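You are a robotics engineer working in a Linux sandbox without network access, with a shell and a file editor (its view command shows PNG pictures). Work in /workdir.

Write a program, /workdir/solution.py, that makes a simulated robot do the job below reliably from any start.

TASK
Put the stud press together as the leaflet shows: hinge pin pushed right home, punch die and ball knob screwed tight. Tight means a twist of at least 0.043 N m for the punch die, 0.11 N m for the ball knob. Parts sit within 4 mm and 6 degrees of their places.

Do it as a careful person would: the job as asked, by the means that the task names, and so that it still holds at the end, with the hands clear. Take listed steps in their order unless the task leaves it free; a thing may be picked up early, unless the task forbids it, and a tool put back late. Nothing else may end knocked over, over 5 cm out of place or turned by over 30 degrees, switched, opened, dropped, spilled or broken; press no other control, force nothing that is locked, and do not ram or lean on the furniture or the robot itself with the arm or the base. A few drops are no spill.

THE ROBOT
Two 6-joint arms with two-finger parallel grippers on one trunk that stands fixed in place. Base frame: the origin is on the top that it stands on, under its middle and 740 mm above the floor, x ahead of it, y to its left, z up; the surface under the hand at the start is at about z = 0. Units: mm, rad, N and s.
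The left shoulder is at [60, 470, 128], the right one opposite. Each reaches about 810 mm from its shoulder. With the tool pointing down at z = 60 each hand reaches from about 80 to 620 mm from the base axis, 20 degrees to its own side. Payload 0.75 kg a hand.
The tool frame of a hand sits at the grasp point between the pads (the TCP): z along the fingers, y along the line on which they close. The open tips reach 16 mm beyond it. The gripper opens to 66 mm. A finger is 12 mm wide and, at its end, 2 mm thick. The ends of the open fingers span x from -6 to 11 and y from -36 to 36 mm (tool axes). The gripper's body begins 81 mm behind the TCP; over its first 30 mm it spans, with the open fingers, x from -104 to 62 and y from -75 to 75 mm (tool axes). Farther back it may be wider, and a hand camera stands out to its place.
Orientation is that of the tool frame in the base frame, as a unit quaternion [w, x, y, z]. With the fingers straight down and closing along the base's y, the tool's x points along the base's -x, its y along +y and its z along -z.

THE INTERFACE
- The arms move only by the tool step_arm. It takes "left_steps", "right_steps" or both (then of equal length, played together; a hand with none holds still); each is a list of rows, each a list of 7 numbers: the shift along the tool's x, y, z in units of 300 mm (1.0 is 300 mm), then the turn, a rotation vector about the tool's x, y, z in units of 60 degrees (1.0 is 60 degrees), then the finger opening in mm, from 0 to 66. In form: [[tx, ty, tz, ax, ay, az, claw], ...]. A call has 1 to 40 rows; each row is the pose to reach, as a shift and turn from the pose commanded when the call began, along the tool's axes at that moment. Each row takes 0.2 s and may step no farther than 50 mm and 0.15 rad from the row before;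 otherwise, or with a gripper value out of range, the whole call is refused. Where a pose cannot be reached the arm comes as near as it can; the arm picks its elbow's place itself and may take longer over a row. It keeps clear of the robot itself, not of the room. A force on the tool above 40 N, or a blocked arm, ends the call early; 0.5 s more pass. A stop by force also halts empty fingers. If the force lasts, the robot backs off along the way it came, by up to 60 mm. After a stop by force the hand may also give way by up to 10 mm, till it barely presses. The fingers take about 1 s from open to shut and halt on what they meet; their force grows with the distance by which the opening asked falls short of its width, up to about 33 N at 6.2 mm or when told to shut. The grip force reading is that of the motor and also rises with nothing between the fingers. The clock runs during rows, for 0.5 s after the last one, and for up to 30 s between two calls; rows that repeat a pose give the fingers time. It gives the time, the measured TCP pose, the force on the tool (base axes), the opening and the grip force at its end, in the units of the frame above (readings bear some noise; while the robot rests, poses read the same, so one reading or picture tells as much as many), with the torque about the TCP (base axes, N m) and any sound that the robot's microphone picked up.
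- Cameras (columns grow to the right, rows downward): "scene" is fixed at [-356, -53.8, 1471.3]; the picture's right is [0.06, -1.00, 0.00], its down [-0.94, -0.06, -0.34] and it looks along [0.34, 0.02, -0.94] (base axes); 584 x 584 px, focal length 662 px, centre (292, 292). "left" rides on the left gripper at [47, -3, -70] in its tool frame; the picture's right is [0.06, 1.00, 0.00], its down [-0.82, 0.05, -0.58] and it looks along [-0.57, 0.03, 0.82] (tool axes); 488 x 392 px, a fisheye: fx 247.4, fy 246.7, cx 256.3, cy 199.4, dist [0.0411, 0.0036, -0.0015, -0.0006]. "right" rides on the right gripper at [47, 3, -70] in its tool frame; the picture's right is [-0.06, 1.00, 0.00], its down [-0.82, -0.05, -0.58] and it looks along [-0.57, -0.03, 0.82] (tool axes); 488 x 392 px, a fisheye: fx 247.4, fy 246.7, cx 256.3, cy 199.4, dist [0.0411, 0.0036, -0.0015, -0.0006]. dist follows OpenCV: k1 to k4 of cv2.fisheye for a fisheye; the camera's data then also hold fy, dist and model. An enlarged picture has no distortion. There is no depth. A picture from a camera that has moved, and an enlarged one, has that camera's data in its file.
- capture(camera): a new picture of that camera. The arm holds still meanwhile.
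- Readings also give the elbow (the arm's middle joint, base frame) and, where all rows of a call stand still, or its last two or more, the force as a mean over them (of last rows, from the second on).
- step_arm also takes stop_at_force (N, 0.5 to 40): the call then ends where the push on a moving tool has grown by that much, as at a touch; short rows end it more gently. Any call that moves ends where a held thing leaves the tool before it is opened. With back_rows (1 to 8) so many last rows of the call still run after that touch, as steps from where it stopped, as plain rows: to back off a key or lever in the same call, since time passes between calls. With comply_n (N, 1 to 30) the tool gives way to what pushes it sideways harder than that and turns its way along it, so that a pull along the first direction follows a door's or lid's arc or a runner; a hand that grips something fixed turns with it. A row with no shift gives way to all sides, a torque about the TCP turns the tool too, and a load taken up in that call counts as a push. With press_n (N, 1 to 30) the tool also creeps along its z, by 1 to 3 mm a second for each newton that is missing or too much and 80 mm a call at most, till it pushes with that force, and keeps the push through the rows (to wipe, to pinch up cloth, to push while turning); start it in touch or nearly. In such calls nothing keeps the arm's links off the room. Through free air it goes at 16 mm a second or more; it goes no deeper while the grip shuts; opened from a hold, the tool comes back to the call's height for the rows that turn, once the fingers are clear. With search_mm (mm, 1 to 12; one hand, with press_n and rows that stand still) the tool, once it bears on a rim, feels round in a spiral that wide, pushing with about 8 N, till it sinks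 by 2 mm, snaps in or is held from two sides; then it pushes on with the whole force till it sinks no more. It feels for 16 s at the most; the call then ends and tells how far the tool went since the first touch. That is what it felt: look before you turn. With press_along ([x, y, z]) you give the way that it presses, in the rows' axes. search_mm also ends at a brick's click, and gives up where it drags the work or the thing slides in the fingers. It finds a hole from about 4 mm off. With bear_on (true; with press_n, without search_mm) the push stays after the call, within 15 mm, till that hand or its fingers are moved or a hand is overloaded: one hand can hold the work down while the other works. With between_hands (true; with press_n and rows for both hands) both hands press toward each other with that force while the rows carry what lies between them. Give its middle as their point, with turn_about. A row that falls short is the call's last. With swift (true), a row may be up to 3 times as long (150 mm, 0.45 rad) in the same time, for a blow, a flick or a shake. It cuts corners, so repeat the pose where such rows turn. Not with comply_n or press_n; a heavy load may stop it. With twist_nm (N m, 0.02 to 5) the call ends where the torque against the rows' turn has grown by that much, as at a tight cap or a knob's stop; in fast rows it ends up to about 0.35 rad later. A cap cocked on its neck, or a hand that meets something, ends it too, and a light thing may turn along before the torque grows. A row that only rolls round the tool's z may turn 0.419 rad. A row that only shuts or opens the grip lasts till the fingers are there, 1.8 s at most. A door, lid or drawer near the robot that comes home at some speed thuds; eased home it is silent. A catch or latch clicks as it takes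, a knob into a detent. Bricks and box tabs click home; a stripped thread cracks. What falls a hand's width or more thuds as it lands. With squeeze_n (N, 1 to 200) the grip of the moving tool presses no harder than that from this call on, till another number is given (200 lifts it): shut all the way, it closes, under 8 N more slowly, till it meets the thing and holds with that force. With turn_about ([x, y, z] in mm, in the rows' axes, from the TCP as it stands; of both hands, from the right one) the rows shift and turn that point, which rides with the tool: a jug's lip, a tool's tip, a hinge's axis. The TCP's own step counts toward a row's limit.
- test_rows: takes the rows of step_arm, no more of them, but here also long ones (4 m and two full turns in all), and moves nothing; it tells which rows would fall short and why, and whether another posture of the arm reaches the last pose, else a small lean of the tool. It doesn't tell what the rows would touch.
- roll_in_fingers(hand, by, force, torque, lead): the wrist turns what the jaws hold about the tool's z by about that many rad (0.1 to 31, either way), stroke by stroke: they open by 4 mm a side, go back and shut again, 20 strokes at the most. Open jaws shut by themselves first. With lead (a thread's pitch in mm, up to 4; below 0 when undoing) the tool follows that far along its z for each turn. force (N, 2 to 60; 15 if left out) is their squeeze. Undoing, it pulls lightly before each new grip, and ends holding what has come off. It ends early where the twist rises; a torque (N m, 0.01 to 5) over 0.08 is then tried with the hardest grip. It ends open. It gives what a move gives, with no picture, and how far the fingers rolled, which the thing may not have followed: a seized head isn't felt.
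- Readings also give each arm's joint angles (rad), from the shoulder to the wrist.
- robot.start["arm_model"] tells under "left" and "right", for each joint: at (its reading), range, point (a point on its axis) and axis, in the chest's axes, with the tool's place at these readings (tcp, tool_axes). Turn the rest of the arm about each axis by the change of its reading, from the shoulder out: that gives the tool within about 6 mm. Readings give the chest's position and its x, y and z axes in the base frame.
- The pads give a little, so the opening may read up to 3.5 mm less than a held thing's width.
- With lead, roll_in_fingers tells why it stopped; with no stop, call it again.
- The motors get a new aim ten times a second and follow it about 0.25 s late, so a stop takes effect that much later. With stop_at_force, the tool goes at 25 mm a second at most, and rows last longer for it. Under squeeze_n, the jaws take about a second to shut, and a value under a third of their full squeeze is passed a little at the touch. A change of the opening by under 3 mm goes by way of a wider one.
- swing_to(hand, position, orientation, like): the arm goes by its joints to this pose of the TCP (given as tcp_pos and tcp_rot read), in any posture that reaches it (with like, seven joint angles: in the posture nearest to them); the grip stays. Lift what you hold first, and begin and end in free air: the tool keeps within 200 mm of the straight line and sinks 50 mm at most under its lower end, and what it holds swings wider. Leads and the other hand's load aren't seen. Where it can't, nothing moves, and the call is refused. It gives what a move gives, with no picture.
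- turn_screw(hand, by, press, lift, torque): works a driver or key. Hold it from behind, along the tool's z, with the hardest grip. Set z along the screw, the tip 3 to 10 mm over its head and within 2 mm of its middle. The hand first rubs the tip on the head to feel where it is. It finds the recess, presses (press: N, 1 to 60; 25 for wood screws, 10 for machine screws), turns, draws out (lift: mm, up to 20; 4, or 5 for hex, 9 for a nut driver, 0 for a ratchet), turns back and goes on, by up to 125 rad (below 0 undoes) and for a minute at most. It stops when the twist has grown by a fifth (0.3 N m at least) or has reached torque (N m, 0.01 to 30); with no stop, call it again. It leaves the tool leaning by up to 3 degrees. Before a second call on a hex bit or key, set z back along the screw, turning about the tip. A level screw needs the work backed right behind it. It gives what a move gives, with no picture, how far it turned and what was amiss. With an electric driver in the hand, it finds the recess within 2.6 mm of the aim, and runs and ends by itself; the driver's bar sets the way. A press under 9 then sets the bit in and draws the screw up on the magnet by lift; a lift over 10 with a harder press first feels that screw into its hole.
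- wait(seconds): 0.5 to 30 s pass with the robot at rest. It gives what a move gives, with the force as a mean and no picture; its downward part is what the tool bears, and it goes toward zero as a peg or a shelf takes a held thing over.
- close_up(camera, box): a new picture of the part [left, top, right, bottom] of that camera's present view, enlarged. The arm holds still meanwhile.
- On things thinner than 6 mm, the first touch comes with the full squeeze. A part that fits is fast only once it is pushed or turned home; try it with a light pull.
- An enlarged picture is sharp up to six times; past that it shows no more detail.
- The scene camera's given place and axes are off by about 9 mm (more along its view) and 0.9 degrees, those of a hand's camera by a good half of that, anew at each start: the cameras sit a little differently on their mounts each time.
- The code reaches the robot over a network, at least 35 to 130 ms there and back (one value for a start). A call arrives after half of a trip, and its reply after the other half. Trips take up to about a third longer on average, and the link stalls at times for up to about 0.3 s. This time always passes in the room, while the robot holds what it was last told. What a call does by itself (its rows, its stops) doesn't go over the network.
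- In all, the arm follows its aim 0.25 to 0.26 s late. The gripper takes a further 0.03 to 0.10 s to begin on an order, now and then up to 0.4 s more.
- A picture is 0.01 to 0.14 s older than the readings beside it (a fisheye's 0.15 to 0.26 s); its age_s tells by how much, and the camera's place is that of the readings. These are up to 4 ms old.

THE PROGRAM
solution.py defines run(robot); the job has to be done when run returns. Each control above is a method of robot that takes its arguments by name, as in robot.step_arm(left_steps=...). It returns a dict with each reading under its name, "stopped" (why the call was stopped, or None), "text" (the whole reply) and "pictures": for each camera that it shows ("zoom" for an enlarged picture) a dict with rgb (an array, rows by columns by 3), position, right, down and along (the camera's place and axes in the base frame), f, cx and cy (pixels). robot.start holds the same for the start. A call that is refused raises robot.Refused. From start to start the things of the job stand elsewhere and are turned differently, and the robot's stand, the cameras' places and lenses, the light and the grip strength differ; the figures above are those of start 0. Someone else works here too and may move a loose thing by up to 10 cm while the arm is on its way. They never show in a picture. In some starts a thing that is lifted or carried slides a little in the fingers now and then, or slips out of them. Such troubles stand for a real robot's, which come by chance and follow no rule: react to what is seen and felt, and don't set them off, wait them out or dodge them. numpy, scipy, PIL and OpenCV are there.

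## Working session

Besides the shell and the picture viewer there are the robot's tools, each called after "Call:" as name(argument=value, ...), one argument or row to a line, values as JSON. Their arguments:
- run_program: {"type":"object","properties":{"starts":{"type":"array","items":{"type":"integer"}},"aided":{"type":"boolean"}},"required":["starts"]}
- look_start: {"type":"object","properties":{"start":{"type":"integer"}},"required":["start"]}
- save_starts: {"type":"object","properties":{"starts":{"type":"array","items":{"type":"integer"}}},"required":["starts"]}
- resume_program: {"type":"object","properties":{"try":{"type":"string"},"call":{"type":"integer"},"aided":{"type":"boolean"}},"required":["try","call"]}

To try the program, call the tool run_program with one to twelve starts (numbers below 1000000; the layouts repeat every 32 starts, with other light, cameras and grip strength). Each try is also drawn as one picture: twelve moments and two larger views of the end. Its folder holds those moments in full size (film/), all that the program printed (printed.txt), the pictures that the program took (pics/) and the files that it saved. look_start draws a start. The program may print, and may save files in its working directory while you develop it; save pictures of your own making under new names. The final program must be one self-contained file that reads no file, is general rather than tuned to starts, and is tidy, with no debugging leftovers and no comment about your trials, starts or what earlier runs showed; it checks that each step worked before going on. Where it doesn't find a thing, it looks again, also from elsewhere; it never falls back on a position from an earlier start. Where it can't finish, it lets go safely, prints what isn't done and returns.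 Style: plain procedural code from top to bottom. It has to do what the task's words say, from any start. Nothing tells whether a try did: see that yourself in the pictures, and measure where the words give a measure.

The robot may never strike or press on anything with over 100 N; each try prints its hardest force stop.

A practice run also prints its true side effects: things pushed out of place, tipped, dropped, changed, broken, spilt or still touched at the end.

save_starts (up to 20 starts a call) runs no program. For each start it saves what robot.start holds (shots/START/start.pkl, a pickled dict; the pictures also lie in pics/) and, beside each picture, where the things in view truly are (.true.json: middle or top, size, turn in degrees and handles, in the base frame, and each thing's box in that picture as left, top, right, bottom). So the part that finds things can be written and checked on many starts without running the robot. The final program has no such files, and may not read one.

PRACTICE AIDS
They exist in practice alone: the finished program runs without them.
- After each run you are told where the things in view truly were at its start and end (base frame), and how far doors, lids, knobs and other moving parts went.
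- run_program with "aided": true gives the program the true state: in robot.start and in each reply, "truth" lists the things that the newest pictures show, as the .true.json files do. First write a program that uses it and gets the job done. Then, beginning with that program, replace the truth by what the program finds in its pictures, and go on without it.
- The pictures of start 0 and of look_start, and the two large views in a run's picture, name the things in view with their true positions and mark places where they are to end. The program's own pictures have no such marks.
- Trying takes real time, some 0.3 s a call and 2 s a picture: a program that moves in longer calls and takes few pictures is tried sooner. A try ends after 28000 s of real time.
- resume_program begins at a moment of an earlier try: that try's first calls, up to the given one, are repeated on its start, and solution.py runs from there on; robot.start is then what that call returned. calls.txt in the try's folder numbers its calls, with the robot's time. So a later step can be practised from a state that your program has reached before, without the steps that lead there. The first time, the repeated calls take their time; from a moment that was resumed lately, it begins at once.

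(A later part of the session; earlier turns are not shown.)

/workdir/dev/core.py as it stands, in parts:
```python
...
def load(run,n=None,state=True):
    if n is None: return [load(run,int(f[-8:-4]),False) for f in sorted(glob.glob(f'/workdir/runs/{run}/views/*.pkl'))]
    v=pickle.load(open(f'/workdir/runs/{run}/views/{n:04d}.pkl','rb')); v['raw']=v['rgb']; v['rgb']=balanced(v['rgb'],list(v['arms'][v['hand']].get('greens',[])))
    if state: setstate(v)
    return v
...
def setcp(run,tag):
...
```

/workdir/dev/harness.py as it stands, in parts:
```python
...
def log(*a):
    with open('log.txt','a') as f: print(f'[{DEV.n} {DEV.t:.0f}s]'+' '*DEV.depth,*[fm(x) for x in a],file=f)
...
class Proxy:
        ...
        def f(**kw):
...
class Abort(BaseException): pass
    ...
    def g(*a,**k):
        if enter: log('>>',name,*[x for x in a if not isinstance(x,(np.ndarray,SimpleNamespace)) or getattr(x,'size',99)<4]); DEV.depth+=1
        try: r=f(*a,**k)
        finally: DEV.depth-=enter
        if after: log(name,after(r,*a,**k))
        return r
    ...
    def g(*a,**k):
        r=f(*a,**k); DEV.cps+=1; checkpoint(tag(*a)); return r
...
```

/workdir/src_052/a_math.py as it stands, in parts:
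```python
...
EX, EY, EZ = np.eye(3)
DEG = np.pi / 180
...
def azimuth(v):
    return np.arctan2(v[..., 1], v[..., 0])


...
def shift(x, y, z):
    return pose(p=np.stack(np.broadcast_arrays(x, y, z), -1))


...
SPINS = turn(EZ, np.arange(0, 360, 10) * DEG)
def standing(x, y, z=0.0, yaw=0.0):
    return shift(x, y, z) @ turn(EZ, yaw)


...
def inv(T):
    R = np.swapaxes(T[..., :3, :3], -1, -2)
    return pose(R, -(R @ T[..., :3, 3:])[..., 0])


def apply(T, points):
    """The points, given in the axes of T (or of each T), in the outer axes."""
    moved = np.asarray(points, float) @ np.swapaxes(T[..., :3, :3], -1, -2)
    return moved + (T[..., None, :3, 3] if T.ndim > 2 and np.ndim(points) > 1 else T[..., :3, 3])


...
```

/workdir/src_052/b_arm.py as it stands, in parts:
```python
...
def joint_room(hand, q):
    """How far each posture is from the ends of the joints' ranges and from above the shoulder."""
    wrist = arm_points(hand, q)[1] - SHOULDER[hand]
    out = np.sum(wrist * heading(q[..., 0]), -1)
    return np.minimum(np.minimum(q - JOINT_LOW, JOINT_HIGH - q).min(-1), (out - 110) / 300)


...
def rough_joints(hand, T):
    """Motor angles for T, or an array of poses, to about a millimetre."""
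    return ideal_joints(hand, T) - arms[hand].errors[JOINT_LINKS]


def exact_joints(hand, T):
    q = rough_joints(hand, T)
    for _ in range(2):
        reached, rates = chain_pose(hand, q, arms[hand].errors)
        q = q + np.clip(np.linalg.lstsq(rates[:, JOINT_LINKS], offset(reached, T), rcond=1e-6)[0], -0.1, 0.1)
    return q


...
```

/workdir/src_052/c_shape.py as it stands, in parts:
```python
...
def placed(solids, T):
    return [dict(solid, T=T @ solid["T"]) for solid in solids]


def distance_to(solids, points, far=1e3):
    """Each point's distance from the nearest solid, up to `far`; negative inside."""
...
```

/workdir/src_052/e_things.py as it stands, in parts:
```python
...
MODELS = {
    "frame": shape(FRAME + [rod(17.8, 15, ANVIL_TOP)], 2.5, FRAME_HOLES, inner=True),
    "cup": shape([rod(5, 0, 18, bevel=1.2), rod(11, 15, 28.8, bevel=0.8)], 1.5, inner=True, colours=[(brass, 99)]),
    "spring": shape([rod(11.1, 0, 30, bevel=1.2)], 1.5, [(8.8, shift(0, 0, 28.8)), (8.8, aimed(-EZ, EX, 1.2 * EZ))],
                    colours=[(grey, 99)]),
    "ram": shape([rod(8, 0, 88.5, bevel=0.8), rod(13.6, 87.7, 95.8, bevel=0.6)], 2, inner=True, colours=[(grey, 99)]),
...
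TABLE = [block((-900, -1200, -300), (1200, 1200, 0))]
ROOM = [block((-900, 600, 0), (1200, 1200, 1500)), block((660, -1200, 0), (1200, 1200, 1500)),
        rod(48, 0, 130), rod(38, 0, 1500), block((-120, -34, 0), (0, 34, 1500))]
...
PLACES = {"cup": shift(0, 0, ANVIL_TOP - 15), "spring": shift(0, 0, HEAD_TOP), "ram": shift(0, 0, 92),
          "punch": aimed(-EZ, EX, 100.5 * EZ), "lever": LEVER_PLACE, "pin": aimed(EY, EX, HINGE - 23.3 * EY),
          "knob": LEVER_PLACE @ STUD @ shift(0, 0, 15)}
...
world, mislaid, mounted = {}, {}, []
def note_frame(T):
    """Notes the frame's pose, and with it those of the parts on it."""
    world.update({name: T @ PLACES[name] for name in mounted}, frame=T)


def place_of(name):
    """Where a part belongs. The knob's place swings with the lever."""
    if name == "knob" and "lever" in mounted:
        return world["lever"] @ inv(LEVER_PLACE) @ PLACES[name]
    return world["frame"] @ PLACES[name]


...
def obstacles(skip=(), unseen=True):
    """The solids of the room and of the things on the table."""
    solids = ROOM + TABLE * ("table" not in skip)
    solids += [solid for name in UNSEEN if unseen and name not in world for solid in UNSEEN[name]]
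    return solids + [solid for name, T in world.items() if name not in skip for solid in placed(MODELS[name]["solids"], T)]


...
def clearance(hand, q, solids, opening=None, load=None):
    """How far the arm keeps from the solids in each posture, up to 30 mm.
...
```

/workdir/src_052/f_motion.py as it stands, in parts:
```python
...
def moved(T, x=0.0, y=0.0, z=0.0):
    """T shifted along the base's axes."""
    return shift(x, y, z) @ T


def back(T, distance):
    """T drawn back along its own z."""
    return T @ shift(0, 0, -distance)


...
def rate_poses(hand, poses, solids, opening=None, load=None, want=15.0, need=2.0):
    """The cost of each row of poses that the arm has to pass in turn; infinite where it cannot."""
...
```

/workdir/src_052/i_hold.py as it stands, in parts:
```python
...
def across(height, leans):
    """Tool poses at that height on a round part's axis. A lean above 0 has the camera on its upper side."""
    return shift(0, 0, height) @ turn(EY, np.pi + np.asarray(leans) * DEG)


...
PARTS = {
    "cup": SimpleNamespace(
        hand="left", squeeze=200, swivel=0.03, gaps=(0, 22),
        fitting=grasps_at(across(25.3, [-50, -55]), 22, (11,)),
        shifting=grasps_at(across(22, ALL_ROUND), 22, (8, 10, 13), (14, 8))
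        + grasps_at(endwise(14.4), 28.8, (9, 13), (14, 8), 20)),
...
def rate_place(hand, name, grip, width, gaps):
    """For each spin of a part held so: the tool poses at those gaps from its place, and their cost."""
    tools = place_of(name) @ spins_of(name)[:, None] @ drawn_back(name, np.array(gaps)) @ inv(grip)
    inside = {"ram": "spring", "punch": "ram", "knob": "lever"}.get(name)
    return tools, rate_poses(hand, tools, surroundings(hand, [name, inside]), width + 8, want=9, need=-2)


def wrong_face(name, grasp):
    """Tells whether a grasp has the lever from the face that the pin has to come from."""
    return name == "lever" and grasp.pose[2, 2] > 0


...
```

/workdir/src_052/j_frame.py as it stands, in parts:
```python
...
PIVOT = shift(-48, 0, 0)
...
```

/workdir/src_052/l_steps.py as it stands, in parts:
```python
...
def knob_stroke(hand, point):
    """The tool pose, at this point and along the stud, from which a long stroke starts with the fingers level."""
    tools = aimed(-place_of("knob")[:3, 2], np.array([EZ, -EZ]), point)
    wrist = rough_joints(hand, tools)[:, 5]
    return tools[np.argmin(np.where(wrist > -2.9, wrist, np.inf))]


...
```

```bash
cd /workdir && ls runs/052_start105/film; python3 - <<'E'
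exec(open('/workdir/dev/core.py').read())
run='052_start105'
vs=sorted(int(f[-8:-4]) for f in glob.glob(f'runs/{run}/views/*.pkl'))
prev=None
for n in vs:
    v=pickle.load(open(f'runs/{run}/views/{n:04d}.pkl','rb'))
    t=v['truth'].get('leaflet') 
    if t and (t['centre'],t['yaw'])!=prev: print(n,t['centre'],t['yaw'], 'est',v['world'].get('leaflet',np.eye(4))[:3,3].round(1), round(azimuth(v['world'].get('leaflet',np.eye(4))[:3,0])/DEG,1)); prev=(t['centre'],t['yaw'])
setcp(run,'knob')
print(world['leaflet'].round(2))
hand='right'
T=knob_stroke(hand,apply(place_of('knob'),8*EZ))
q=exact_joints(hand,T); print(q)
for a in np.arange(-1.8,2.8,0.3):
    q2=q.copy(); q2[5]=a
    print(round(a,1), clearance(hand,q2,placed(MODELS['leaflet']['solids'],world['leaflet']),30).round(1), clearance(hand,q2,ROOM+TABLE,30).round(1))
E
cat src/j_frame.py; sed -n 110,175p src/e_things.py
```

```text
00_0s.png
01_58s.png
02_108s.png
03_206s.png
04_327s.png
05_456s.png
06_701s.png
07_919s.png
08_1151s.png
09_1423s.png
10_1613s.png
11_1838s.png
0 [414.0, 41.0, 133.0] -89.0 est [0. 0. 0.] 0.0
765 [415.0, 39.0, 133.0] -89.0 est [315.3  41.8   0.6] 1.8
818 [418.0, 31.0, 133.0] -91.0 est [315.3  41.8   0.6] 1.8
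[[  1.    -0.03   0.   315.3 ]
 [  0.03   1.    -0.    41.85]
 [ -0.     0.     1.     0.61]
 [  0.     0.     0.     1.  ]]
[ 0.51  0.29  1.39  1.05  1.76 -1.76]
-1.8 [30.] [30.]
-1.5 [30.] [30.]
-1.2 [30.] [30.]
-0.9 [30.] [30.]
-0.6 [30.] [30.]
-0.3 [30.] [30.]
0.0 [18.7] [30.]
0.3 [-2.1] [30.]
0.6 [-12.4] [30.]
0.9 [4.2] [30.]
1.2 [25.7] [30.]
1.5 [30.] [30.]
1.8 [30.] [30.]
2.1 [30.] [30.]
2.4 [30.] [30.]
2.7 [30.] [30.]


# ---------------------------------------------------------------- setting the frame to rights

# The frame is too heavy to lift. It is slid to where both hands reach all of it, and turned about its pivot.
WORK_YAW, WORK_SPOT = -50 * DEG, np.array([180.0, 15.0, 0.0])
PIVOT = shift(-48, 0, 0)
SPANNER_PLAY = 51 * DEG
LOOSE = ("ram", "punch", "pin", "knob")


def footprint(yaws):
    """Points on the rim of the frame's foot, from its pivot, at each of the yaws."""
    rim = FRAME_OUTLINE["edges"][:, :3]
    return apply(turn(EZ, yaws) @ inv(PIVOT), rim[rim[:, 2] < 5][::3] * (1, 1, 0) + 6 * EZ).reshape(-1, 3)


def plan_frame():
    """Where the frame's pivot should go, by what angle to turn it there, and the loose parts in the way."""
    here, yaw = (world["frame"] @ PIVOT)[:3, 3], azimuth(world["frame"][:3, 0])
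    loose = [name for name in LOOSE if name in world]
    fixed = obstacles(["frame", "table", *loose])
    short, plans = wrap(WORK_YAW - yaw), []
    for angle in (short, short - 2 * np.pi * np.sign(short)):
        swept = footprint(yaw + np.linspace(0, angle, int(abs(angle) / 0.15) + 2))
        for spot_ in [here, *(WORK_SPOT + grid(50, 10))]:
            way = [footprint(yaw) + here + (spot_ - here) * share for share in (0.3, 0.6)]
            points = np.vstack([swept + spot_] + way)
            cost = 60 * ramp(distance_to(fixed, swept + spot_, 25).min(), 22, -8) ** 2 + 1.5 * abs(angle)
            cost += 8 * (norm(spot_ - WORK_SPOT) / 40) ** 2 + 0.05 * norm(spot_ - here) + 9 * (norm(spot_ - here) > 0)
            cost += 60 * ramp(norm((spot_ + 48 * heading(WORK_YAW) - SHOULDER["right"])[:2]), 485, 525) ** 2
            blocking = [name for name in loose
                        if distance_to(placed(MODELS[name]["solids"], world[name]), points, 20).min() < 16]
            plans.append((cost + 12 * len(blocking), spot_, angle, blocking, points))
    return min(plans, key=lambda plan_: plan_[0])[1:]


def refind_frame(hand, guess):
    """Finds the frame again near the guess, after it has moved."""
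    guesses = guess @ PIVOT @ turn(EZ, np.arange(-32, 33, 8) * DEG) @ inv(PIVOT)
    for _ in range(3):
        world["frame"] = guess
        go_to_best(hand, *viewpoints(hand, apply(guess, (-40, 0, 100)), (260, 320), (25, 55)), rest=2)
        del world["frame"]
        if search_frame(snap(hand), guesses, 40):
            return
    find_frame(hand)


def turn_frame(angle):
    """Turns the frame on the spot, with the open fingers as a spanner across its arm."""
    pivot = world["frame"] @ PIVOT
    hand = nearer_hand(pivot[:3, 3])
    roll = angle + np.sign(angle) * SPANNER_PLAY
    tools = pivot @ shift(0, 0, 147) @ turn(EZ, np.array([0, np.pi])) @ turn(EX, np.pi)
    ends = rough_joints(hand, tools)[:, 5, None] - [0, roll]
    tool = tools[go_to_best(hand, back(tools, 45), np.abs(ends).max(1), opening=66)]
    settle(hand, back(tool, 45), 2, 3)
    slide(hand, tool, 10)
    for part in np.linspace(0, roll, int(abs(roll) / 0.9) + 2)[1:]:
        sunk = tool[2, 3] + tool_pose(hand, arms[hand].goal)[2, 3] - tool_pose(hand)[2, 3]
        slide(hand, moved(tool, z=max(sunk - tool[2, 3], -10)) @ turn(EZ, -part), 15, lean=True)
    slide(hand, tool_pose(hand) @ turn(EZ, np.sign(angle) * (SPANNER_PLAY - 0.05)), 15)
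    guess = standing(*tool_pose(hand)[:2, 3], 0, azimuth(pivot[:3, 0]) + angle) @ inv(PIVOT)
    slide(hand, back(tool_pose(hand), 45), 10)
    refind_frame(hand, guess)
    park(hand)


def drag_frame(way):
    """Slides the frame by its anvil, low enough not to tip it."""
    tools = (world["frame"] @ SPINS[:, None] @ back(across(27, [-45, -55]), 9)).reshape(-1, 4, 4)
    costs = {}
    for hand in HANDS:
        costs[hand] = rate_poses(hand, approach(tools), surroundings(hand), 56, want=8, need=0.5)
        costs[hand] += rate_poses(hand, approach(moved(tools, *way)), surroundings(hand, ["frame"]), 56, need=3)
        costs[hand] += 0.2 * np.abs(tools[:, :3, 1] @ way)
    hand = min(HANDS, key=lambda side: costs[side].min())
    tool = tools[go_to_best(hand, back(tools, 45), costs[hand], opening=56)]
    arms[hand].wide, arms[hand].way_out = 56, back(tool, 45)
    settle(hand, back(tool, 45), 2.5, 2)
    reach_in(hand, tool)
    drive(hand, [], 0, rest=1, squeeze_n=200)
    start, force = tool_pose(hand), 10.0
    for _ in range(12):
        here = tool_pose(hand)
        left = way - (here - start)[:3, 3] * (1, 1, 0)
        if norm(left) < 6 or force > 30 or arms[hand].gap < 30:
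            break
        ahead = moved(start, *way - left + unit(left) * min(norm(left) - 3, 10))
        aim = pushing(hand, ahead, force * unit(left) + 4 * EZ, here[:3, 3])
        if drive(hand, np.linspace(arms[hand].goal, aim, 7)[1:], lean=True)["stopped"]:
            break
        force += 2.5 * (norm((tool_pose(hand) - here)[:3, 3]) < 5)
    gone = (tool_pose(hand) - start)[:3, 3] * (1, 1, 0)
    guess = moved(world["frame"] @ turn(EZ, 0.0075 * gone @ world["frame"][:3, 1]), *gone)
    let_go(hand)
    refind_frame(hand, guess)
    park(hand)


def can_take(name, frame):
    """Tells whether a loose part could be taken, if the frame stood so and the other parts were gone."""
    stand, world["frame"] = world["frame"], frame
    ways = [(hand, grasp) for grasp in PARTS[name].shifting for hand in HANDS]
    possible = any(rate_grasp(hand, name, world[name], grasp, LOOSE)[0] < 45 for hand, grasp in ways)
    world["frame"] = stand
    return possible


def set_frame():
    """Brings the frame to its working stand, after shifting the loose parts that it would hit or hem in."""
    passed = np.zeros((0, 3))
    for _ in range(10):
        spot_, angle, blocking, swept = plan_frame()
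        way = spot_ - (world["frame"] @ PIVOT)[:3, 3]
        if norm(way) < 14 and abs(angle) < 7 * DEG:
            break
        stand = standing(*spot_, azimuth(world["frame"][:3, 0]) + angle) @ inv(PIVOT)
        blocking += [name for name in LOOSE if name in world and not can_take(name, stand) and can_take(name, world["frame"])]
        if blocking:
            locate(blocking[0])
            if not restage(blocking[0], swept):
                make_room(blocking[0], swept)
            park_both()
            continue
        passed = np.vstack([passed, swept])
        if norm(way) > 14:
            drag_frame(way)
        else:
            turn_frame(np.clip(angle, -1.8, 1.8))
    for hand in HANDS[::-1]:
        study_frame(hand, 1)
        park(hand)
    for name in ("die tray", "lever tray"):
        if distance_to(placed(MODELS[name]["solids"], world[name]), passed, 20).min(initial=20) < 14:
            look_closely(name, world[name])

# The hand's body as tapered rods in the tool's axes: two ends and two radii each.
BODY = [((-8, -62, -80), (-8, 62, -80), 15, 15), ((8, -62, -80), (8, 62, -80), 15, 15),
        ((0, -42, -108), (0, 42, -108), 27, 27), ((0, 0, -125), (0, 0, -200), 36, 42),
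        ((25, 0, -89), (51, 0, -87), 7, 14), ((-42, 0, -128), (-84, 0, -122), 18, 31)]


def hand_balls(opening):
    """Balls that fill the hand, in the tool's axes: middle and radius."""
    fingers = [((PAD_X + 3.8 * x, side * (opening / 2 + 1.2), 14), (PAD_X + 17 * x, side * (opening / 2 + 17), -55), 2, 10)
               for side in (-1, 1) for x in (-1, 0, 1)]
    balls = []
    for a, b, ra, rb in BODY + fingers:
        count = int(norm(np.subtract(a, b)) / (0.6 * (ra + rb))) + 2
        balls.append(np.linspace((*a, ra), (*b, rb), count))
    return np.vstack(balls)


def finger_solids(gap):
    """The two fingers, a little enlarged, in the tool's axes."""
    return [block((-6.5 - 0.28 * up, gap / 2 - 0.5, 17 - up), (6.5 + 0.28 * up, gap / 2 + 3 + 0.4 * up, 25 - up), T)
            for up in (8, 16, 24, 32, 40, 48, 56, 64, 72, 80) for T in standing(PAD_X, 0, 0, np.array([0, np.pi]))]


def limb_solid(a, b, radius):
    T = aimed(np.subtract(b, a), (0.3, 0.5, 0.7), a)
    return rod(radius, -0.85 * radius, norm(np.subtract(b, a)) + 0.85 * radius, T, 0.3 * radius)


def arm_solids(hand, skip=()):
    """The arm where it stands, with what it holds."""
    arm = arms[hand]
    elbow, wrist, _ = arm_points(hand, arm.q + arm.errors[JOINT_LINKS])
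    solids = [limb_solid(a, b, (ra + 2 * rb) / 3) for a, b, ra, rb in BODY] + finger_solids(arm.gap)
    if arm.held and arm.held not in skip:
        solids += placed(MODELS[arm.held]["solids"], arm.grip)
    return placed(solids, tool_pose(hand)) + [limb_solid(SHOULDER[hand], elbow, 42), limb_solid(elbow, wrist, 42)]


def other(hand):
    return HANDS[1 - HANDS.index(hand)]


def surroundings(hand, skip=()):
    return obstacles(skip) + ([] if other(hand) in skip else arm_solids(other(hand), skip))


def clearance(hand, q, solids, opening=None, load=None):
    """How far the arm keeps from the solids in each posture, up to 30 mm.

    `load` is the name of a held thing and its pose in the tool's axes.
    """
    elbow, wrist, T = arm_points(hand, np.atleast_2d(q) + arms[hand].errors[JOINT_LINKS])
    balls = hand_balls(arms[hand].opening if opening is None else opening)
    if load:
        rim = MODELS[load[0]]["edges"][:, :3]
        balls = np.vstack([balls, np.pad(apply(load[1], rim[::len(rim) // 60 + 1]), ((0, 0), (0, 1)))])
    share = np.linspace(0, 1, 8)[:, None]
    links = [elbow[:, None] + (wrist - elbow)[:, None] * share,
             elbow[:, None] + (SHOULDER[hand] - elbow)[:, None] * share[1:4]]
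    points = np.concatenate([apply(T, balls[:, :3])] + links, 1)
    radii = np.append(balls[:, 3], [42.0] * 11)
    gaps = np.zeros(points.shape[:2])
    for group, far in ((radii <= 10, 40), (radii > 10, 72)):
        gaps[:, group] = distance_to(solids, points[:, group].reshape(-1, 3), far).reshape(len(T), -1)
    return np.minimum((gaps - radii).min(1), 30)
```

```bash
cd /workdir && cat > /tmp/ring.py <<'E'
exec(open('/workdir/dev/core.py').read())
ring=np.column_stack([84*np.cos(np.arange(24)*np.pi/12),84*np.sin(np.arange(24)*np.pi/12),np.full(24,128.)])
def gap(frame):
    return distance_to(placed(MODELS['leaflet']['solids'],world['leaflet']),apply(frame@PLACES['knob'],ring),200).min()-31
seen=set()
for f in sorted(glob.glob('runs/05[012]_*/cp_cup.pkl')):
    run=f.split('/')[1]; n=int(run.split('start')[1])
    setcp(run,'cup')
    L=world['leaflet']; F=world['frame']
    st=lambda x,y,yaw: standing(x,y,0,yaw*DEG)@inv(PIVOT)
    print(n%32,run,'leaflet',L[:2,3].round(),round(azimuth(L[:3,0])/DEG),'pivot',(F@PIVOT)[:2,3].round(),round(azimuth(F[:3,0])/DEG),'gap',round(gap(F)),'nominal',[round(gap(st(180,15,y))) for y in (-43,-50,-57)],round(gap(st(160,15,-50))),round(gap(st(180,-5,-50))))
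E
python3 /tmp/ring.py | sort -n; python3 - <<'E'
import glob,re
for f in sorted(glob.glob('/workdir/runs/05[12]_*/log.txt')):
    out=[];on=False;met=False;prev=None
    for l in open(f):
        if '>> screw_home' in l:
            on=True; out=[l.split('screw_home')[1].split()[0][0]+l.split('screw_home')[1].split()[1]]; met=False
        elif on and 'torque grew' in l: met=True
        elif on and ' roll [' in l:
            r=eval(l.split(' roll ')[1])
            if r[1]>0.2 and r[7]<34 and r[8]>5: out.append(f"{r[3]:.1f}{'*' if met else ''}/{int(round(r[5]*100))}")
            met=False
        elif on and ' inspect ' in l:
            on=False; g=re.search(r'gap (\S+)',l).group(1); t=re.search(r'in frame (\[.*?\])',l)
            if out[0]!='r24': print(f[14:-8].replace('_start','_'),' '.join(out[1:]),'| gap',g,t and t.group(1))
E
```

```text
0 050_start0 leaflet [299. 102.] 0 pivot [183.  36.] -51 gap 34 nominal [26, 49, 78] 50 66
0 051_start64 leaflet [301. 100.] 1 pivot [183.  35.] -51 gap 35 nominal [24, 48, 78] 50 65
0 052_start96 leaflet [302. 101.] 0 pivot [171.  35.] -50 gap 31 nominal [25, 48, 79] 50 66
1 050_start33 leaflet [366.  15.] 0 pivot [188.  10.] -50 gap 25 nominal [8, 30, 59] 47 33
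1 051_start65 leaflet [366.  16.] 0 pivot [199.   3.] -50 gap 15 nominal [8, 30, 60] 48 34
2 050_start34 leaflet [352.   6.] 2 pivot [201.  28.] -54 gap 19 nominal [1, 23, 52] 41 27
2 052_start98 leaflet [352.   4.] 2 pivot [221.  11.] -50 gap -10 nominal [1, 24, 52] 41 27
3 050_start3 leaflet [356. -35.] 1 pivot [197.  26.] -50 gap 9 nominal [2, 24, 50] 42 25
3 051_start67 leaflet [357. -33.] 1 pivot [170.  17.] -51 gap 37 nominal [3, 25, 51] 43 26
4 050_start36 leaflet [370.  22.] -1 pivot [159.  -8.] -46 gap 40 nominal [9, 32, 62] 49 36
4 051_start68 leaflet [372.  19.] -1 pivot [162. -12.] -48 gap 47 nominal [10, 33, 62] 50 36
5 050_start5 leaflet [369.  77.] 3 pivot [183.  39.] -51 gap 57 nominal [31, 66, 102] 81 78
6 050_start38 leaflet [363. -16.] 1 pivot [187.   1.] -48 gap 18 nominal [8, 30, 56] 48 30
6 051_start70 leaflet [363. -18.] 1 pivot [189.   1.] -48 gap 17 nominal [7, 29, 55] 47 30
6 052_start102 leaflet [363. -14.] 1 pivot [187.  -2.] -49 gap 20 nominal [7, 29, 55] 47 29
7 051_start71 leaflet [368. -47.] -3 pivot [182.  13.] -49 gap 22 nominal [5, 26, 50] 43 25
8 051_start72 leaflet [352. -21.] -1 pivot [168.  12.] -50 gap 27 nominal [-6, 16, 41] 33 15
8 052_start104 leaflet [351. -21.] -1 pivot [163.  11.] -50 gap 30 nominal [-6, 16, 41] 33 15
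9 051_start73 leaflet [316.  40.] 1 pivot [169.  15.] -50 gap 12 nominal [-22, 5, 39] 17 20
9 052_start105 leaflet [315.  42.] 2 pivot [171.  15.] -44 gap -15 nominal [-21, 6, 41] 18 22
10 050_start42 leaflet [354.  11.] 1 pivot [185.  10.] -47 gap 10 nominal [1, 24, 53] 41 28
10 051_start74 leaflet [354.  12.] 1 pivot [196.   5.] -48 gap 5 nominal [1, 24, 54] 42 28
11 050_start11 leaflet [366.  78.] 0 pivot [181.  25.] -51 gap 52 nominal [18, 53, 89] 68 65
11 051_start75 leaflet [364.  79.] 0 pivot [168.  16.] -50 gap 64 nominal [19, 54, 90] 69 66
12 050_start44 leaflet [364.   7.] 0 pivot [174.  30.] -50 gap 37 nominal [8, 30, 59] 48 34
12 052_start108 leaflet [364.  13.] 0 pivot [184.  36.] -51 gap 29 nominal [8, 31, 60] 49 35
13 051_start77 leaflet [360.  91.] -8 pivot [190.   8.] -51 gap 35 nominal [-2, 30, 64] 41 45
13 052_start109 leaflet [363.  89.] -8 pivot [199.   5.] -50 gap 31 nominal [-3, 30, 64] 41 44
14 050_start14 leaflet [360.  29.] 0 pivot [178.  20.] -50 gap 29 nominal [3, 28, 60] 46 34
14 052_start110 leaflet [362.  31.] 0 pivot [178.  18.] -51 gap 33 nominal [3, 29, 61] 46 35
15 050_start47 leaflet [348. -88.] -4 pivot [184.  14.] -52 gap 11 nominal [-12, 8, 32] 26 7
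15 052_start111 leaflet [348. -87.] -4 pivot [184.  13.] -52 gap 9 nominal [-13, 7, 31] 25 6
051_64 2.7/-10 2.7/-12 2.7/-18 2.7/-27 2.7/-25 2.6*/19 | gap -0.1 [-0.2, 0.1, 85.0]
051_65 2.7/-13 2.7/-19 2.7/-9 2.7/-23 2.7/-20 2.7/-25 | gap -0.2 [-0.3, 0.3, 85.0]
051_67 2.7/-6 2.7/-13 2.7/-10 2.7/-21 2.7/-18 2.7/-16 | gap -0.2 [-0.2, 0.1, 85.0]
051_68 2.7/-12 2.7/-8 2.7/-7 2.7/-23 2.7/-19 2.7/-16 | gap -0.4 [-0.3, 0.3, 85.0]
051_70 2.7/-8 2.7/-9 2.7/-6 2.7/-18 2.7/-18 2.7/-21 | gap -0.2 [0.5, -1.0, 85.0]
051_71 2.7/-6 2.7/-5 2.7/-9 0.4*/17 2.7/-18 2.7/-22 2.7/-17 | gap -0.3 [-0.9, 0.1, 85.0]
051_72 2.7/-15 2.7/-13 2.7/-11 2.7/-22 2.7/-20 2.7/-20 | gap -0.3 [0.5, 0.3, 85.0]
051_73 2.7/-13 2.7/-10 2.7/-15 2.7/-26 2.7/-21 2.7/-22 | gap -0.4 [0.5, 0.9, 85.0]
051_74 2.7/-9 2.7/-15 2.7/-13 2.7/-20 -2.0*/22 -1.1*/18 -2.5*/19 | gap -0.3 [0.4, -0.2, 85.0]
051_75 2.7/-15 2.7/-9 2.7/-17 2.7/-20 0.2*/20 2.7/-22 2.7/-17 | gap -0.2 [0.6, -1.1, 85.0]
052_102 2.7/-6 2.7/-7 2.7/-11 2.7/-21 2.7/-19 2.7/-14 | gap -0.3 [-0.2, -1.1, 85.0]
052_105 2.7/-6 2.7/-10 2.7/-11 2.7/-23 2.7/-19 2.7/-19 | gap -0.2 [0.4, 0.8, 85.0]
052_108 2.7/-7 2.7/-10 2.7/-12 2.5*/20 2.7/-17 2.7/-20 | gap -0.2 [0.5, 0.3, 85.0]
052_109 2.7/-10 2.7/-10 2.7/-11 2.7/-24 2.7/-23 2.7/-20 | gap -0.1 [-0.3, 0.9, 85.0]
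052_110 2.7/-12 2.7/-8 2.7/-9 2.4*/16 2.7/-21 2.7/-19 | gap -0.1 [-0.2, -0.5, 85.0]
052_111 2.7/-15 2.7/-14 2.7/-10 2.7/-26 2.7/-23 -1.6*/17 2.7/-19 | gap -0.2 [0.6, -0.5, 85.0]
052_96 2.7/-13 2.7/-14 2.7/-11 2.7/-16 2.7/-21 2.7/-21 | gap -0.0 [-0.2, -0.5, 85.0]
052_98 2.7/-12 2.7/-13 2.7/-10 2.7/-26 2.7/-21 2.7/-21 | gap -0.2 [-0.2, -0.5, 85.0]
```

```bash
cd /workdir && cat > /tmp/yaw.py <<'E'
exec(open('/workdir/dev/core.py').read())
setcp('052_start111','cup')
for x,y in ((180,15),(165,15),(150,15)):
  for yaw in (-44,-50,-54,-58,-62):
    out=[]
    for k,name in enumerate(PLACES):
        mounted[:]=list(PLACES)[:k]
        for n in PLACES: world.pop(n,None)
        note_frame(standing(x,y,0,yaw*DEG)@inv(PIVOT))
        part=PARTS[name]
        gs=[g for g in part.fitting if not wrong_face(name,g)]
        c=sorted(rate_place(part.hand,name,inv(g.pose),g.width,part.gaps)[1].min() for g in gs[::max(1,len(gs)//6)])
        out.append(f'{name} {c[0]:.0f}/{c[len(c)//2]:.0f}')
    T=knob_stroke('right',apply(place_of('knob'),8*EZ))
    print(x,y,yaw,' '.join(out),'room',joint_room('right',rough_joints('right',back(T,45))).round(2), rough_joints('right',back(T,45)).round(2))
E
python3 /tmp/yaw.py; sed -n 200,290p src/f_motion.py
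```

```text
180 15 -44 cup 10/10 spring 0/1 ram 1/1 punch 2/3 lever 1/2 pin 0/0 knob 1/1 room 0.24 [ 0.43  0.36  1.21  1.03  1.88 -1.72]
180 15 -50 cup 10/10 spring 1/1 ram 0/1 punch 2/3 lever 1/3 pin 0/0 knob 0/0 room 0.34 [ 0.4   0.21  1.43  1.02  1.78 -1.74]
180 15 -54 cup 10/10 spring 1/1 ram 0/1 punch 2/3 lever 1/5 pin 0/0 knob 0/0 room 0.41 [ 0.38  0.12  1.56  1.03  1.71 -1.74]
180 15 -58 cup 10/10 spring 1/1 ram 0/2 punch 2/3 lever 1/7 pin 0/0 knob 0/0 room 0.46 [ 0.36  0.03  1.68  1.03  1.66 -1.74]
180 15 -62 cup 10/10 spring 1/1 ram 0/3 punch 2/3 lever 1/9 pin 0/0 knob 0/0 room 0.52 [ 0.35 -0.07  1.79  1.04  1.6  -1.73]
165 15 -44 cup 10/10 spring 0/1 ram 0/1 punch 2/3 lever 1/2 pin 0/0 knob 0/0 room 0.27 [ 0.45  0.31  1.29  1.02  1.85 -1.73]
165 15 -50 cup 10/10 spring 1/1 ram 0/1 punch 2/3 lever 1/4 pin 0/0 knob 0/0 room 0.37 [ 0.41  0.17  1.5   1.02  1.75 -1.75]
165 15 -54 cup 10/10 spring 1/1 ram 0/1 punch 2/3 lever 1/6 pin 0/0 knob 0/0 room 0.42 [ 0.4   0.07  1.62  1.03  1.7  -1.75]
165 15 -58 cup 10/10 spring 1/1 ram 0/2 punch 2/3 lever 1/8 pin 0/0 knob 0/0 room 0.48 [ 0.38 -0.02  1.73  1.04  1.64 -1.74]
165 15 -62 cup 10/10 spring 1/1 ram 0/2 punch 2/3 lever 1/9 pin 0/0 knob 0/0 room 0.54 [ 0.37 -0.11  1.84  1.05  1.58 -1.72]
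150 15 -44 cup 10/10 spring 0/1 ram 0/1 punch 2/3 lever 1/2 pin 0/0 knob 0/0 room 0.3 [ 0.46  0.26  1.36  1.02  1.82 -1.74]
150 15 -50 cup 10/10 spring 0/1 ram 0/1 punch 2/3 lever 1/5 pin 0/0 knob 0/0 room 0.39 [ 0.43  0.12  1.56  1.02  1.73 -1.75]
150 15 -54 cup 10/10 spring 1/1 ram 0/1 punch 2/3 lever 1/6 pin 0/0 knob 0/0 room 0.44 [ 0.41  0.03  1.68  1.03  1.68 -1.75]
150 15 -58 cup 10/10 spring 1/1 ram 0/1 punch 2/3 lever 1/8 pin 0/0 knob 0/0 room 0.5 [ 0.4  -0.06  1.79  1.04  1.62 -1.74]
150 15 -62 cup 10/10 spring 1/1 ram 0/2 punch 2/3 lever 3/10 pin 0/0 knob 0/0 room 0.55 [ 0.38 -0.16  1.89  1.05  1.57 -1.72]
    """Corrects the arm until a point of the tool rests at the target, leaving alone the joints that are right.

    From how far a joint falls short where it turns back, its friction is learnt.
    """
    arm = arms[hand]
    aim = exact_joints(hand, target)
    for left in range(tries, -1, -1):
        reached, rates = chain_pose(hand, arm.q, arm.errors)
        miss = offset(reached @ pivot, target @ pivot)
        there = norm(miss[:3] * weights) < within and norm(miss[3:]) < 0.012 * max(within, 1)
        if there or not left:
            return there
        if norm(miss[:3]) > 6 or norm(miss[3:]) > 0.025 * max(within, 1):
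            slide(hand, target, 4, pivot=pivot)
            continue
        rates = carry(reached[:3, :3] @ pivot[:3, 3]) @ rates[:, JOINT_LINKS] * np.append(weights, [60] * 3)[:, None]
        moving = np.abs(aim - arm.q) * norm(rates.T) > np.array([2.0, 2.0, 1.6, 0, 0, 0]) * within
        step = np.zeros(6)
        step[moving] = np.linalg.lstsq(rates[:, moving], rates @ (aim - arm.q), rcond=0.05)[0]
        step[np.abs(step) * norm(rates.T) < 0.3 * within] = 0
        drive(hand, np.linspace(arm.q, arm.q + np.clip(step, -0.06, 0.06), 3)[1:])
        short = np.clip((arm.goal - arm.q) / give(hand, arm.q)[1], -1, 1)
        arm.drag = np.clip(arm.drag * (1 + 0.12 * arm.swing * short), 0.5, 1.4)


def set_fingers(hand, opening, lean=False, **options):
    return drive(hand, [], opening, rest=2, lean=lean, **options)


def roll(hand, angle, step=0.4, **options):
    """Turns the wrist alone, by so many rad a row."""
    arm, count = arms[hand], min(int(abs(angle) / step) + 1, 40)
    rows = [[0, 0, 0, 0, 0, angle * (k + 1) / count / (60 * DEG), arm.opening] for k in range(count)]
    reply = send(hand, rows, **options)
    if not reply["stopped"]:
        arm.goal, arm.play[5] = arm.goal + angle * np.eye(6)[5], 0
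    return reply


def moved(T, x=0.0, y=0.0, z=0.0):
    """T shifted along the base's axes."""
    return shift(x, y, z) @ T


def back(T, distance):
    """T drawn back along its own z."""
    return T @ shift(0, 0, -distance)


def posture_cost(hand, q):
    """Grows toward the ends of the joints' ranges, a straight wrist and a stretched arm."""
    room = joint_room(hand, q)
    cost = 12 * ramp(room, 0.35, 0) ** 2 + 6 * ramp(q[..., 4], 0.7, 0.2) + 4 * ramp(q[..., 2], 1.2, 0.5)
    return np.where(room > 0, cost + 0.4 * np.abs(q[..., 3]) + 0.2 * np.abs(q[..., 5]), np.inf)


def rate_poses(hand, poses, solids, opening=None, load=None, want=15.0, need=2.0):
    """The cost of each row of poses that the arm has to pass in turn; infinite where it cannot."""
    q = rough_joints(hand, poses)
    cost = posture_cost(hand, q).max(1)
    cost[np.abs(np.diff(q, axis=1)).max((1, 2), initial=0) > 1.5] = np.inf
    cost[back(poses, HAND_LENGTH)[..., 2, 3].min(1) < 70] = np.inf
    gap = np.full(len(q), 30.0)
    for k in range(q.shape[1]):
        i = np.flatnonzero(np.isfinite(cost) & (gap > need))
        if len(i):
            gap[i] = np.minimum(gap[i], clearance(hand, q[i, k], solids, opening, load))
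    return np.where(gap > need, cost + 20 * ramp(gap, want, need) ** 2, np.inf)


def circle(hand, tool, axis, radius):
    """Leads the tool once round a small circle about the axis, and back to its middle."""
    spokes = (aimed(axis, (0.3, 0.5, 0.7)) @ SPINS[::3])[:, :3, 0]
    path = [exact_joints(hand, moved(tool, *radius * spoke)) for spoke in [*spokes, spokes[0], np.zeros(3)]]
    drive(hand, path, lean=True)


def park(hand):
    side = np.sign(SHOULDER[hand][1])
    spot_ = aimed(-EZ, -heading(-0.5 * side), (270, 360 * side, 300))
    if norm((spot_ - tool_pose(hand))[:3, 3]) > 25:
        travel(hand, spot_)


def park_both():
    for hand in HANDS:
        park(hand)


def nearer_hand(point):
    return min(HANDS, key=lambda hand: norm(SHOULDER[hand] - point))
```

```bash
cd /workdir && cat > /tmp/yaw2.py <<'E'
exec(open('/workdir/dev/core.py').read())
for run in ('052_start96','052_start105','052_start111','052_start109'):
  setcp(run,'cup'); print(run, world['leaflet'][:2,3])
  for x,y in ((180,35),(180,15),(165,15)):
    row=[]
    for yaw in (-46,-50,-54,-58,-62):
        mounted[:]=list(PLACES)[:6]
        note_frame(standing(x,y,0,yaw*DEG)@inv(PIVOT))
        place=place_of('pin'); hand='left'
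        tools = (place @ shift(0, 0, 56.2) @ SPINS[:, None] @ across(0, [0, 15, -15]) @ shift(0, 0, -16)).reshape(-1, 4, 4)
        ways = np.stack([moved(tools, *gap * place[:3, 2]) for gap in (35, 0)], 1)
        cost = rate_poses(hand, ways, obstacles(["pin"]), 0, want=10, need=0)
        q=rough_joints(hand,ways[np.isfinite(cost),0])
        lf=placed(MODELS['leaflet']['solids'],world['leaflet'])
        row.append(f"{yaw}: {cost.min():.0f} n={np.isfinite(cost).sum()} gap {clearance(hand,q,lf,0).max(initial=-99):.0f}")
    print('  ',x,y,' | '.join(row))
E
python3 /tmp/yaw2.py; grep -n "leaflet" -i runs/052_start108/log.txt runs/052_start109/log.txt | head; python3 - <<'E'
import glob,pickle
for run in ('052_start108','052_start109','052_start111'):
  prev={}
  for f in sorted(glob.glob(f'/workdir/runs/{run}/views/*.pkl')):
    v=pickle.load(open(f,'rb'))
    for k in ('leaflet','die tray','lever tray'):
        t=v['truth'].get(k)
        if t and (k not in prev or max(abs(a-b) for a,b in zip(t['centre'],prev[k]))>1.5): print(run,k,v['n'],t['centre'],t['yaw']); prev[k]=t['centre']
E
```

```text
052_start96 [301.82 101.23]
052_start108 leaflet 0 [460.0, 14.0, 133.0] -89.0
052_start108 die tray 0 [172.0, 233.0, 29.0] -92.0
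052_start108 lever tray 0 [179.0, -198.0, 9.0] -85.0
052_start108 leaflet 836 [468.0, 8.0, 133.0] -90.0
052_start108 die tray 1049 [171.0, 238.0, 29.0] -92.0
052_start109 leaflet 0 [454.0, 75.0, 133.0] -98.0
052_start109 die tray 0 [165.0, 210.0, 29.0] -90.0
052_start109 lever tray 0 [170.0, -211.0, 9.0] -89.0
052_start109 die tray 148 [166.0, 212.0, 29.0] -90.0
052_start109 lever tray 481 [171.0, -209.0, 9.0] -89.0
052_start109 leaflet 694 [460.0, 77.0, 133.0] -97.0
052_start109 lever tray 694 [170.0, -211.0, 9.0] -89.0
052_start111 leaflet 0 [447.0, -96.0, 133.0] -94.0
052_start111 die tray 0 [165.0, 210.0, 29.0] -90.0
052_start111 lever tray 0 [153.0, -234.0, 9.0] -88.0
052_start111 die tray 98 [162.0, 211.0, 29.0] -90.0
052_start111 die tray 174 [164.0, 195.0, 29.0] -91.0Traceback (most recent call last):
  File "/tmp/yaw2.py", line 15, in <module>
    row.append(f"{yaw}: {cost.min():.0f} n={np.isfinite(cost).sum()} gap {clearance(hand,q,lf,0).max(initial=-99):.0f}")
                                                                          ~~~~~~~~~^^^^^^^^^^^^^
  File "/workdir/src/e_things.py", line 174, in clearance
    gaps[:, group] = distance_to(solids, points[:, group].reshape(-1, 3), far).reshape(len(T), -1)
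                     ~~~~~~~~~~~~~~~~~~~~~~~~~~~~~~~~~~~~~~~~~~~~~~~~~~~~~~~~~~~~~~~~~^^^^^^^^^^^^
ValueError: cannot reshape array of size 0 into shape (0,newaxis)
```

```bash
cd /workdir && sed -i 's/gap {clearance(hand,q,lf,0).max(initial=-99):.0f}/gap {clearance(hand,q,lf,0).max() if len(q) else -99:.0f}/' /tmp/yaw2.py && python3 /tmp/yaw2.py; grep -n "fit_pin" -A12 runs/052_start96/log.txt | cut -c1-200 | head -40
```

```text
052_start96 [301.82 101.23]
   180 35 -46: 1 n=20 gap 26 | -50: 1 n=7 gap 13 | -54: 24 n=1 gap 1 | -58: inf n=0 gap -99 | -62: inf n=0 gap -99
   180 15 -46: 1 n=20 gap 27 | -50: 1 n=7 gap 13 | -54: 22 n=1 gap 1 | -58: inf n=0 gap -99 | -62: inf n=0 gap -99
   165 15 -46: 1 n=32 gap 30 | -50: 1 n=28 gap 27 | -54: 1 n=11 gap 14 | -58: 16 n=2 gap 3 | -62: inf n=0 gap -99
052_start105 [315.3   41.85]
   180 35 -46: 1 n=30 gap 30 | -50: 1 n=19 gap 20 | -54: 4 n=6 gap 8 | -58: inf n=0 gap -99 | -62: inf n=0 gap -99
   180 15 -46: 1 n=30 gap 30 | -50: 1 n=19 gap 21 | -54: 3 n=6 gap 8 | -58: inf n=0 gap -99 | -62: inf n=0 gap -99
   165 15 -46: 1 n=68 gap 30 | -50: 1 n=32 gap 30 | -54: 1 n=24 gap 22 | -58: 1 n=11 gap 10 | -62: 26 n=1 gap 0
052_start111 [347.99 -87.2 ]
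   180 35 -46: 1 n=100 gap 30 | -50: 1 n=101 gap 30 | -54: 1 n=102 gap 30 | -58: 1 n=88 gap 30 | -62: 1 n=80 gap 30
   180 15 -46: 1 n=101 gap 30 | -50: 1 n=102 gap 30 | -54: 1 n=90 gap 30 | -58: 1 n=82 gap 30 | -62: 1 n=75 gap 30
   165 15 -46: 1 n=100 gap 30 | -50: 1 n=102 gap 30 | -54: 1 n=99 gap 30 | -58: 1 n=88 gap 30 | -62: 1 n=80 gap 30
052_start109 [363.18  89.28]
   180 35 -46: 1 n=101 gap 30 | -50: 1 n=100 gap 30 | -54: 1 n=88 gap 30 | -58: 1 n=78 gap 30 | -62: 1 n=73 gap 30
   180 15 -46: 1 n=102 gap 30 | -50: 1 n=96 gap 30 | -54: 1 n=84 gap 30 | -58: 1 n=77 gap 30 | -62: 1 n=72 gap 30
   165 15 -46: 1 n=101 gap 30 | -50: 1 n=102 gap 30 | -54: 1 n=99 gap 30 | -58: 1 n=86 gap 30 | -62: 1 n=79 gap 30
470:[635 1408s] >> fit_pin
471-[640 1425s]  >> locate pin
472-[644 1441s]        fit frame [642] 0.74 moved [-0.5, -0.1, 0.0, -0.0, 0.2, 0.2]
473-[644 1441s]        fit frame [644] 0.58 moved [-0.1, 1.0, 0.9, 0.3, -0.1, -0.1]
474-[644 1441s]   anchors_for ['pin', [0.15, 0.15], '']
475-[644 1441s]   anchors_for ['pin', [0.15, 0.15], '']
476-[644 1441s]        fit pin [642, 644] 0.65 moved [0.5, -0.9, 0.3, 0.8, -0.4, 1.7]
477-[644 1441s]        fit pin [642, 644] 0.66 moved [-1.5, -2.4, 0.2, 0.8, -0.6, 1.6]
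478-[644 1441s]        fit pin [642, 644] 0.33 moved [0.0, 2.7, 3.2, -1.7, 2.3, -2.0]
479-[644 1441s]   inspect ['pin', True, [[171.1, 42.3, 199.0], 'z', [0.75, 0.66, 0.02], 'aside 0.9 gap -0.2 tilt 1.9', 'TRUE [178.0, 42.0, 199.0] in frame [-53.2, 4.8, 199.0] yaw 130.0 tilt 90']]
480-[644 1441s] CHECKPOINT pin call 644 real 2315 cpu 189
481-[644 1441s] >> locate knob
482-[649 1454s]       fit knob [647, 649] 0.96 moved [1.2, -0.0, 0.2, -0.0, 0.0, 0.0]
--
607:[823 1870s] >> fit_pin
608-[829 1887s]  >> locate pin
609-[833 1903s]        fit frame [831] 0.9 moved [-0.6, 0.0, 0.6, 0.0, 0.2, 0.1]
610-[833 1903s]        fit frame [833] 0.55 moved [-1.4, -0.6, 1.2, 0.1, 0.1, -0.1]
611-[833 1903s]   anchors_for ['pin', [0.15, 0.15], '']
612-[833 1903s]   anchors_for ['pin', [0.15, 0.15], '']
613-[833 1903s]        fit pin [831, 833] 0.69 moved [0.6, -0.9, -0.5, 1.1, -0.6, 0.5]
614-[833 1903s]        fit pin [831, 833] 0.7 moved [-1.3, -2.5, -0.5, 1.1, -0.6, 0.5]
615-[833 1903s]        fit pin [831, 833] 0.43 moved [-0.6, -3.3, -3.1, 0.4, -0.4, 0.4]
616-[833 1903s]   inspect ['pin', True, [[171.7, 42.1, 198.4], 'z', [0.76, 0.65, 0.02], 'aside 1.2 gap -0.1 tilt 1.3', 'TRUE [178.0, 42.0, 199.0] in frame [-53.2, 4.8, 199.0] yaw 131.0 tilt 90']]
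617-[833 1903s] >> clear_hands
618-[836 1910s] END ['cup', 'spring', 'ram', 'punch', 'lever', 'knob', 'pin'] real 2989 cpu 228
619-[837 1910s]     cup TRUE [208.0, -1.0, 35.0] in frame [-0.9, 0.1, 35.0] yaw -80.0 tilt 0
```

```bash
cd /workdir && cat dev/ed.py; grep -n "SPINS =" -B2 -A2 src/*.py; grep -n "def apply" -A6 src/a_math.py; grep -n "def ramp" -A4 src/a_math.py; grep -n "def grid" -A10 src/*.py; grep -n "plan_frame\|screw_home\|seek\|look_closely\|def spot\|'spot'\|\"spot\"" dev/harness.py dev/chaos.py dev/all.py dev/mc.py; sed -n 1,198p src/d_image.py | grep -n "def \|^[A-Z]"
```

```text
def sub(f,a,b,n=1):
    f='/workdir/'+f; s=open(f).read(); assert s.count(a)>=1,(f,a); open(f,'w').write(s.replace(a,b) if n==0 else s.replace(a,b,n))
def cut(f,a,b,new):
    f='/workdir/'+f; s=open(f).read(); i=s.index(a); j=s.index(b,i+1) if b else len(s); open(f,'w').write(s[:i]+new+s[j:])
def add(f,t): open('/workdir/'+f,'a').write(t)
src/a_math.py-62-
src/a_math.py-63-
src/a_math.py:64:SPINS = turn(EZ, np.arange(0, 360, 10) * DEG)
src/a_math.py-65-
src/a_math.py-66-
83:def apply(T, points):
84-    """The points, given in the axes of T (or of each T), in the outer axes."""
85-    moved = np.asarray(points, float) @ np.swapaxes(T[..., :3, :3], -1, -2)
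86-    return moved + (T[..., None, :3, 3] if T.ndim > 2 and np.ndim(points) > 1 else T[..., :3, 3])
87-
88-
89-def nudge(T, d):
src/g_sight.py:123:def grid(span, pitch, T=np.eye(4), levels=(0,)):
src/g_sight.py-124-    """Shifts that cover a square in the xy plane of T, at each of the levels."""
src/g_sight.py-125-    steps = np.arange(-(span // pitch), span // pitch + 1) * pitch
src/g_sight.py-126-    return np.stack(np.meshgrid(steps, steps, levels), -1).reshape(-1, 3) @ T[:3, :3].T
src/g_sight.py-127-
src/g_sight.py-128-
src/g_sight.py-129-def facing(camera, point):
src/g_sight.py-130-    """A pose whose xy plane lies across the camera's line of sight to the point."""
src/g_sight.py-131-    return aimed(point - camera[:3, 3], (0.3, 0.5, 0.7))
src/g_sight.py-132-
src/g_sight.py-133-
dev/harness.py:96:traced('spot',lambda r,n,*a,**k:str((n,[(round(float(x[1]),2),round(float(x[2]),2),apply(x[3],MODELS[n]['middle']).round().tolist()) for x in r[:2]])))
dev/harness.py:97:traced('look_closely',lambda r,n,*a:(n,r,where(n)))
dev/harness.py:102:traced('plan_frame',lambda r:(r[0],r[1]/DEG,r[2]))
dev/harness.py:113:for _n in 'make_room seek set_frame drag_frame turn_frame restage put_down locate screw_home clear_hands let_go bring fit_cup fit_spring fit_ram fit_punch fit_lever fit_pin fit_knob straighten_lever reach_for_knob'.split(): traced(_n,None,True)
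5:TABLE_GREEN = np.array([79.0, 100.0, 82.0])
8:def project(view, X):
22:def pixel_rays(view, uv):
36:def in_picture(view, uv, margin=3):
44:def sample(image, uv):
51:def ramp(x, low, high):
55:def balanced(rgb, greens):
65:def blue(c):
70:def white(c):
74:def red(c):
78:def brass(c):
83:def grey(c):
88:def dark(c):
92:def shiny(c):
96:def find_edges(view, uv, normal, reach, tint):
123:def edge_terms(view, camera, model, T, reach, screens=()):
144:def pixels_per_mm(view, camera, point):
148:def fit_edges(views, cameras, screens, model, T, doubt, reaches, slack=0.01, guess=None):
181:def edge_layers(rgb, spread, heed=1.0):
197:def layer_of(normal):
```

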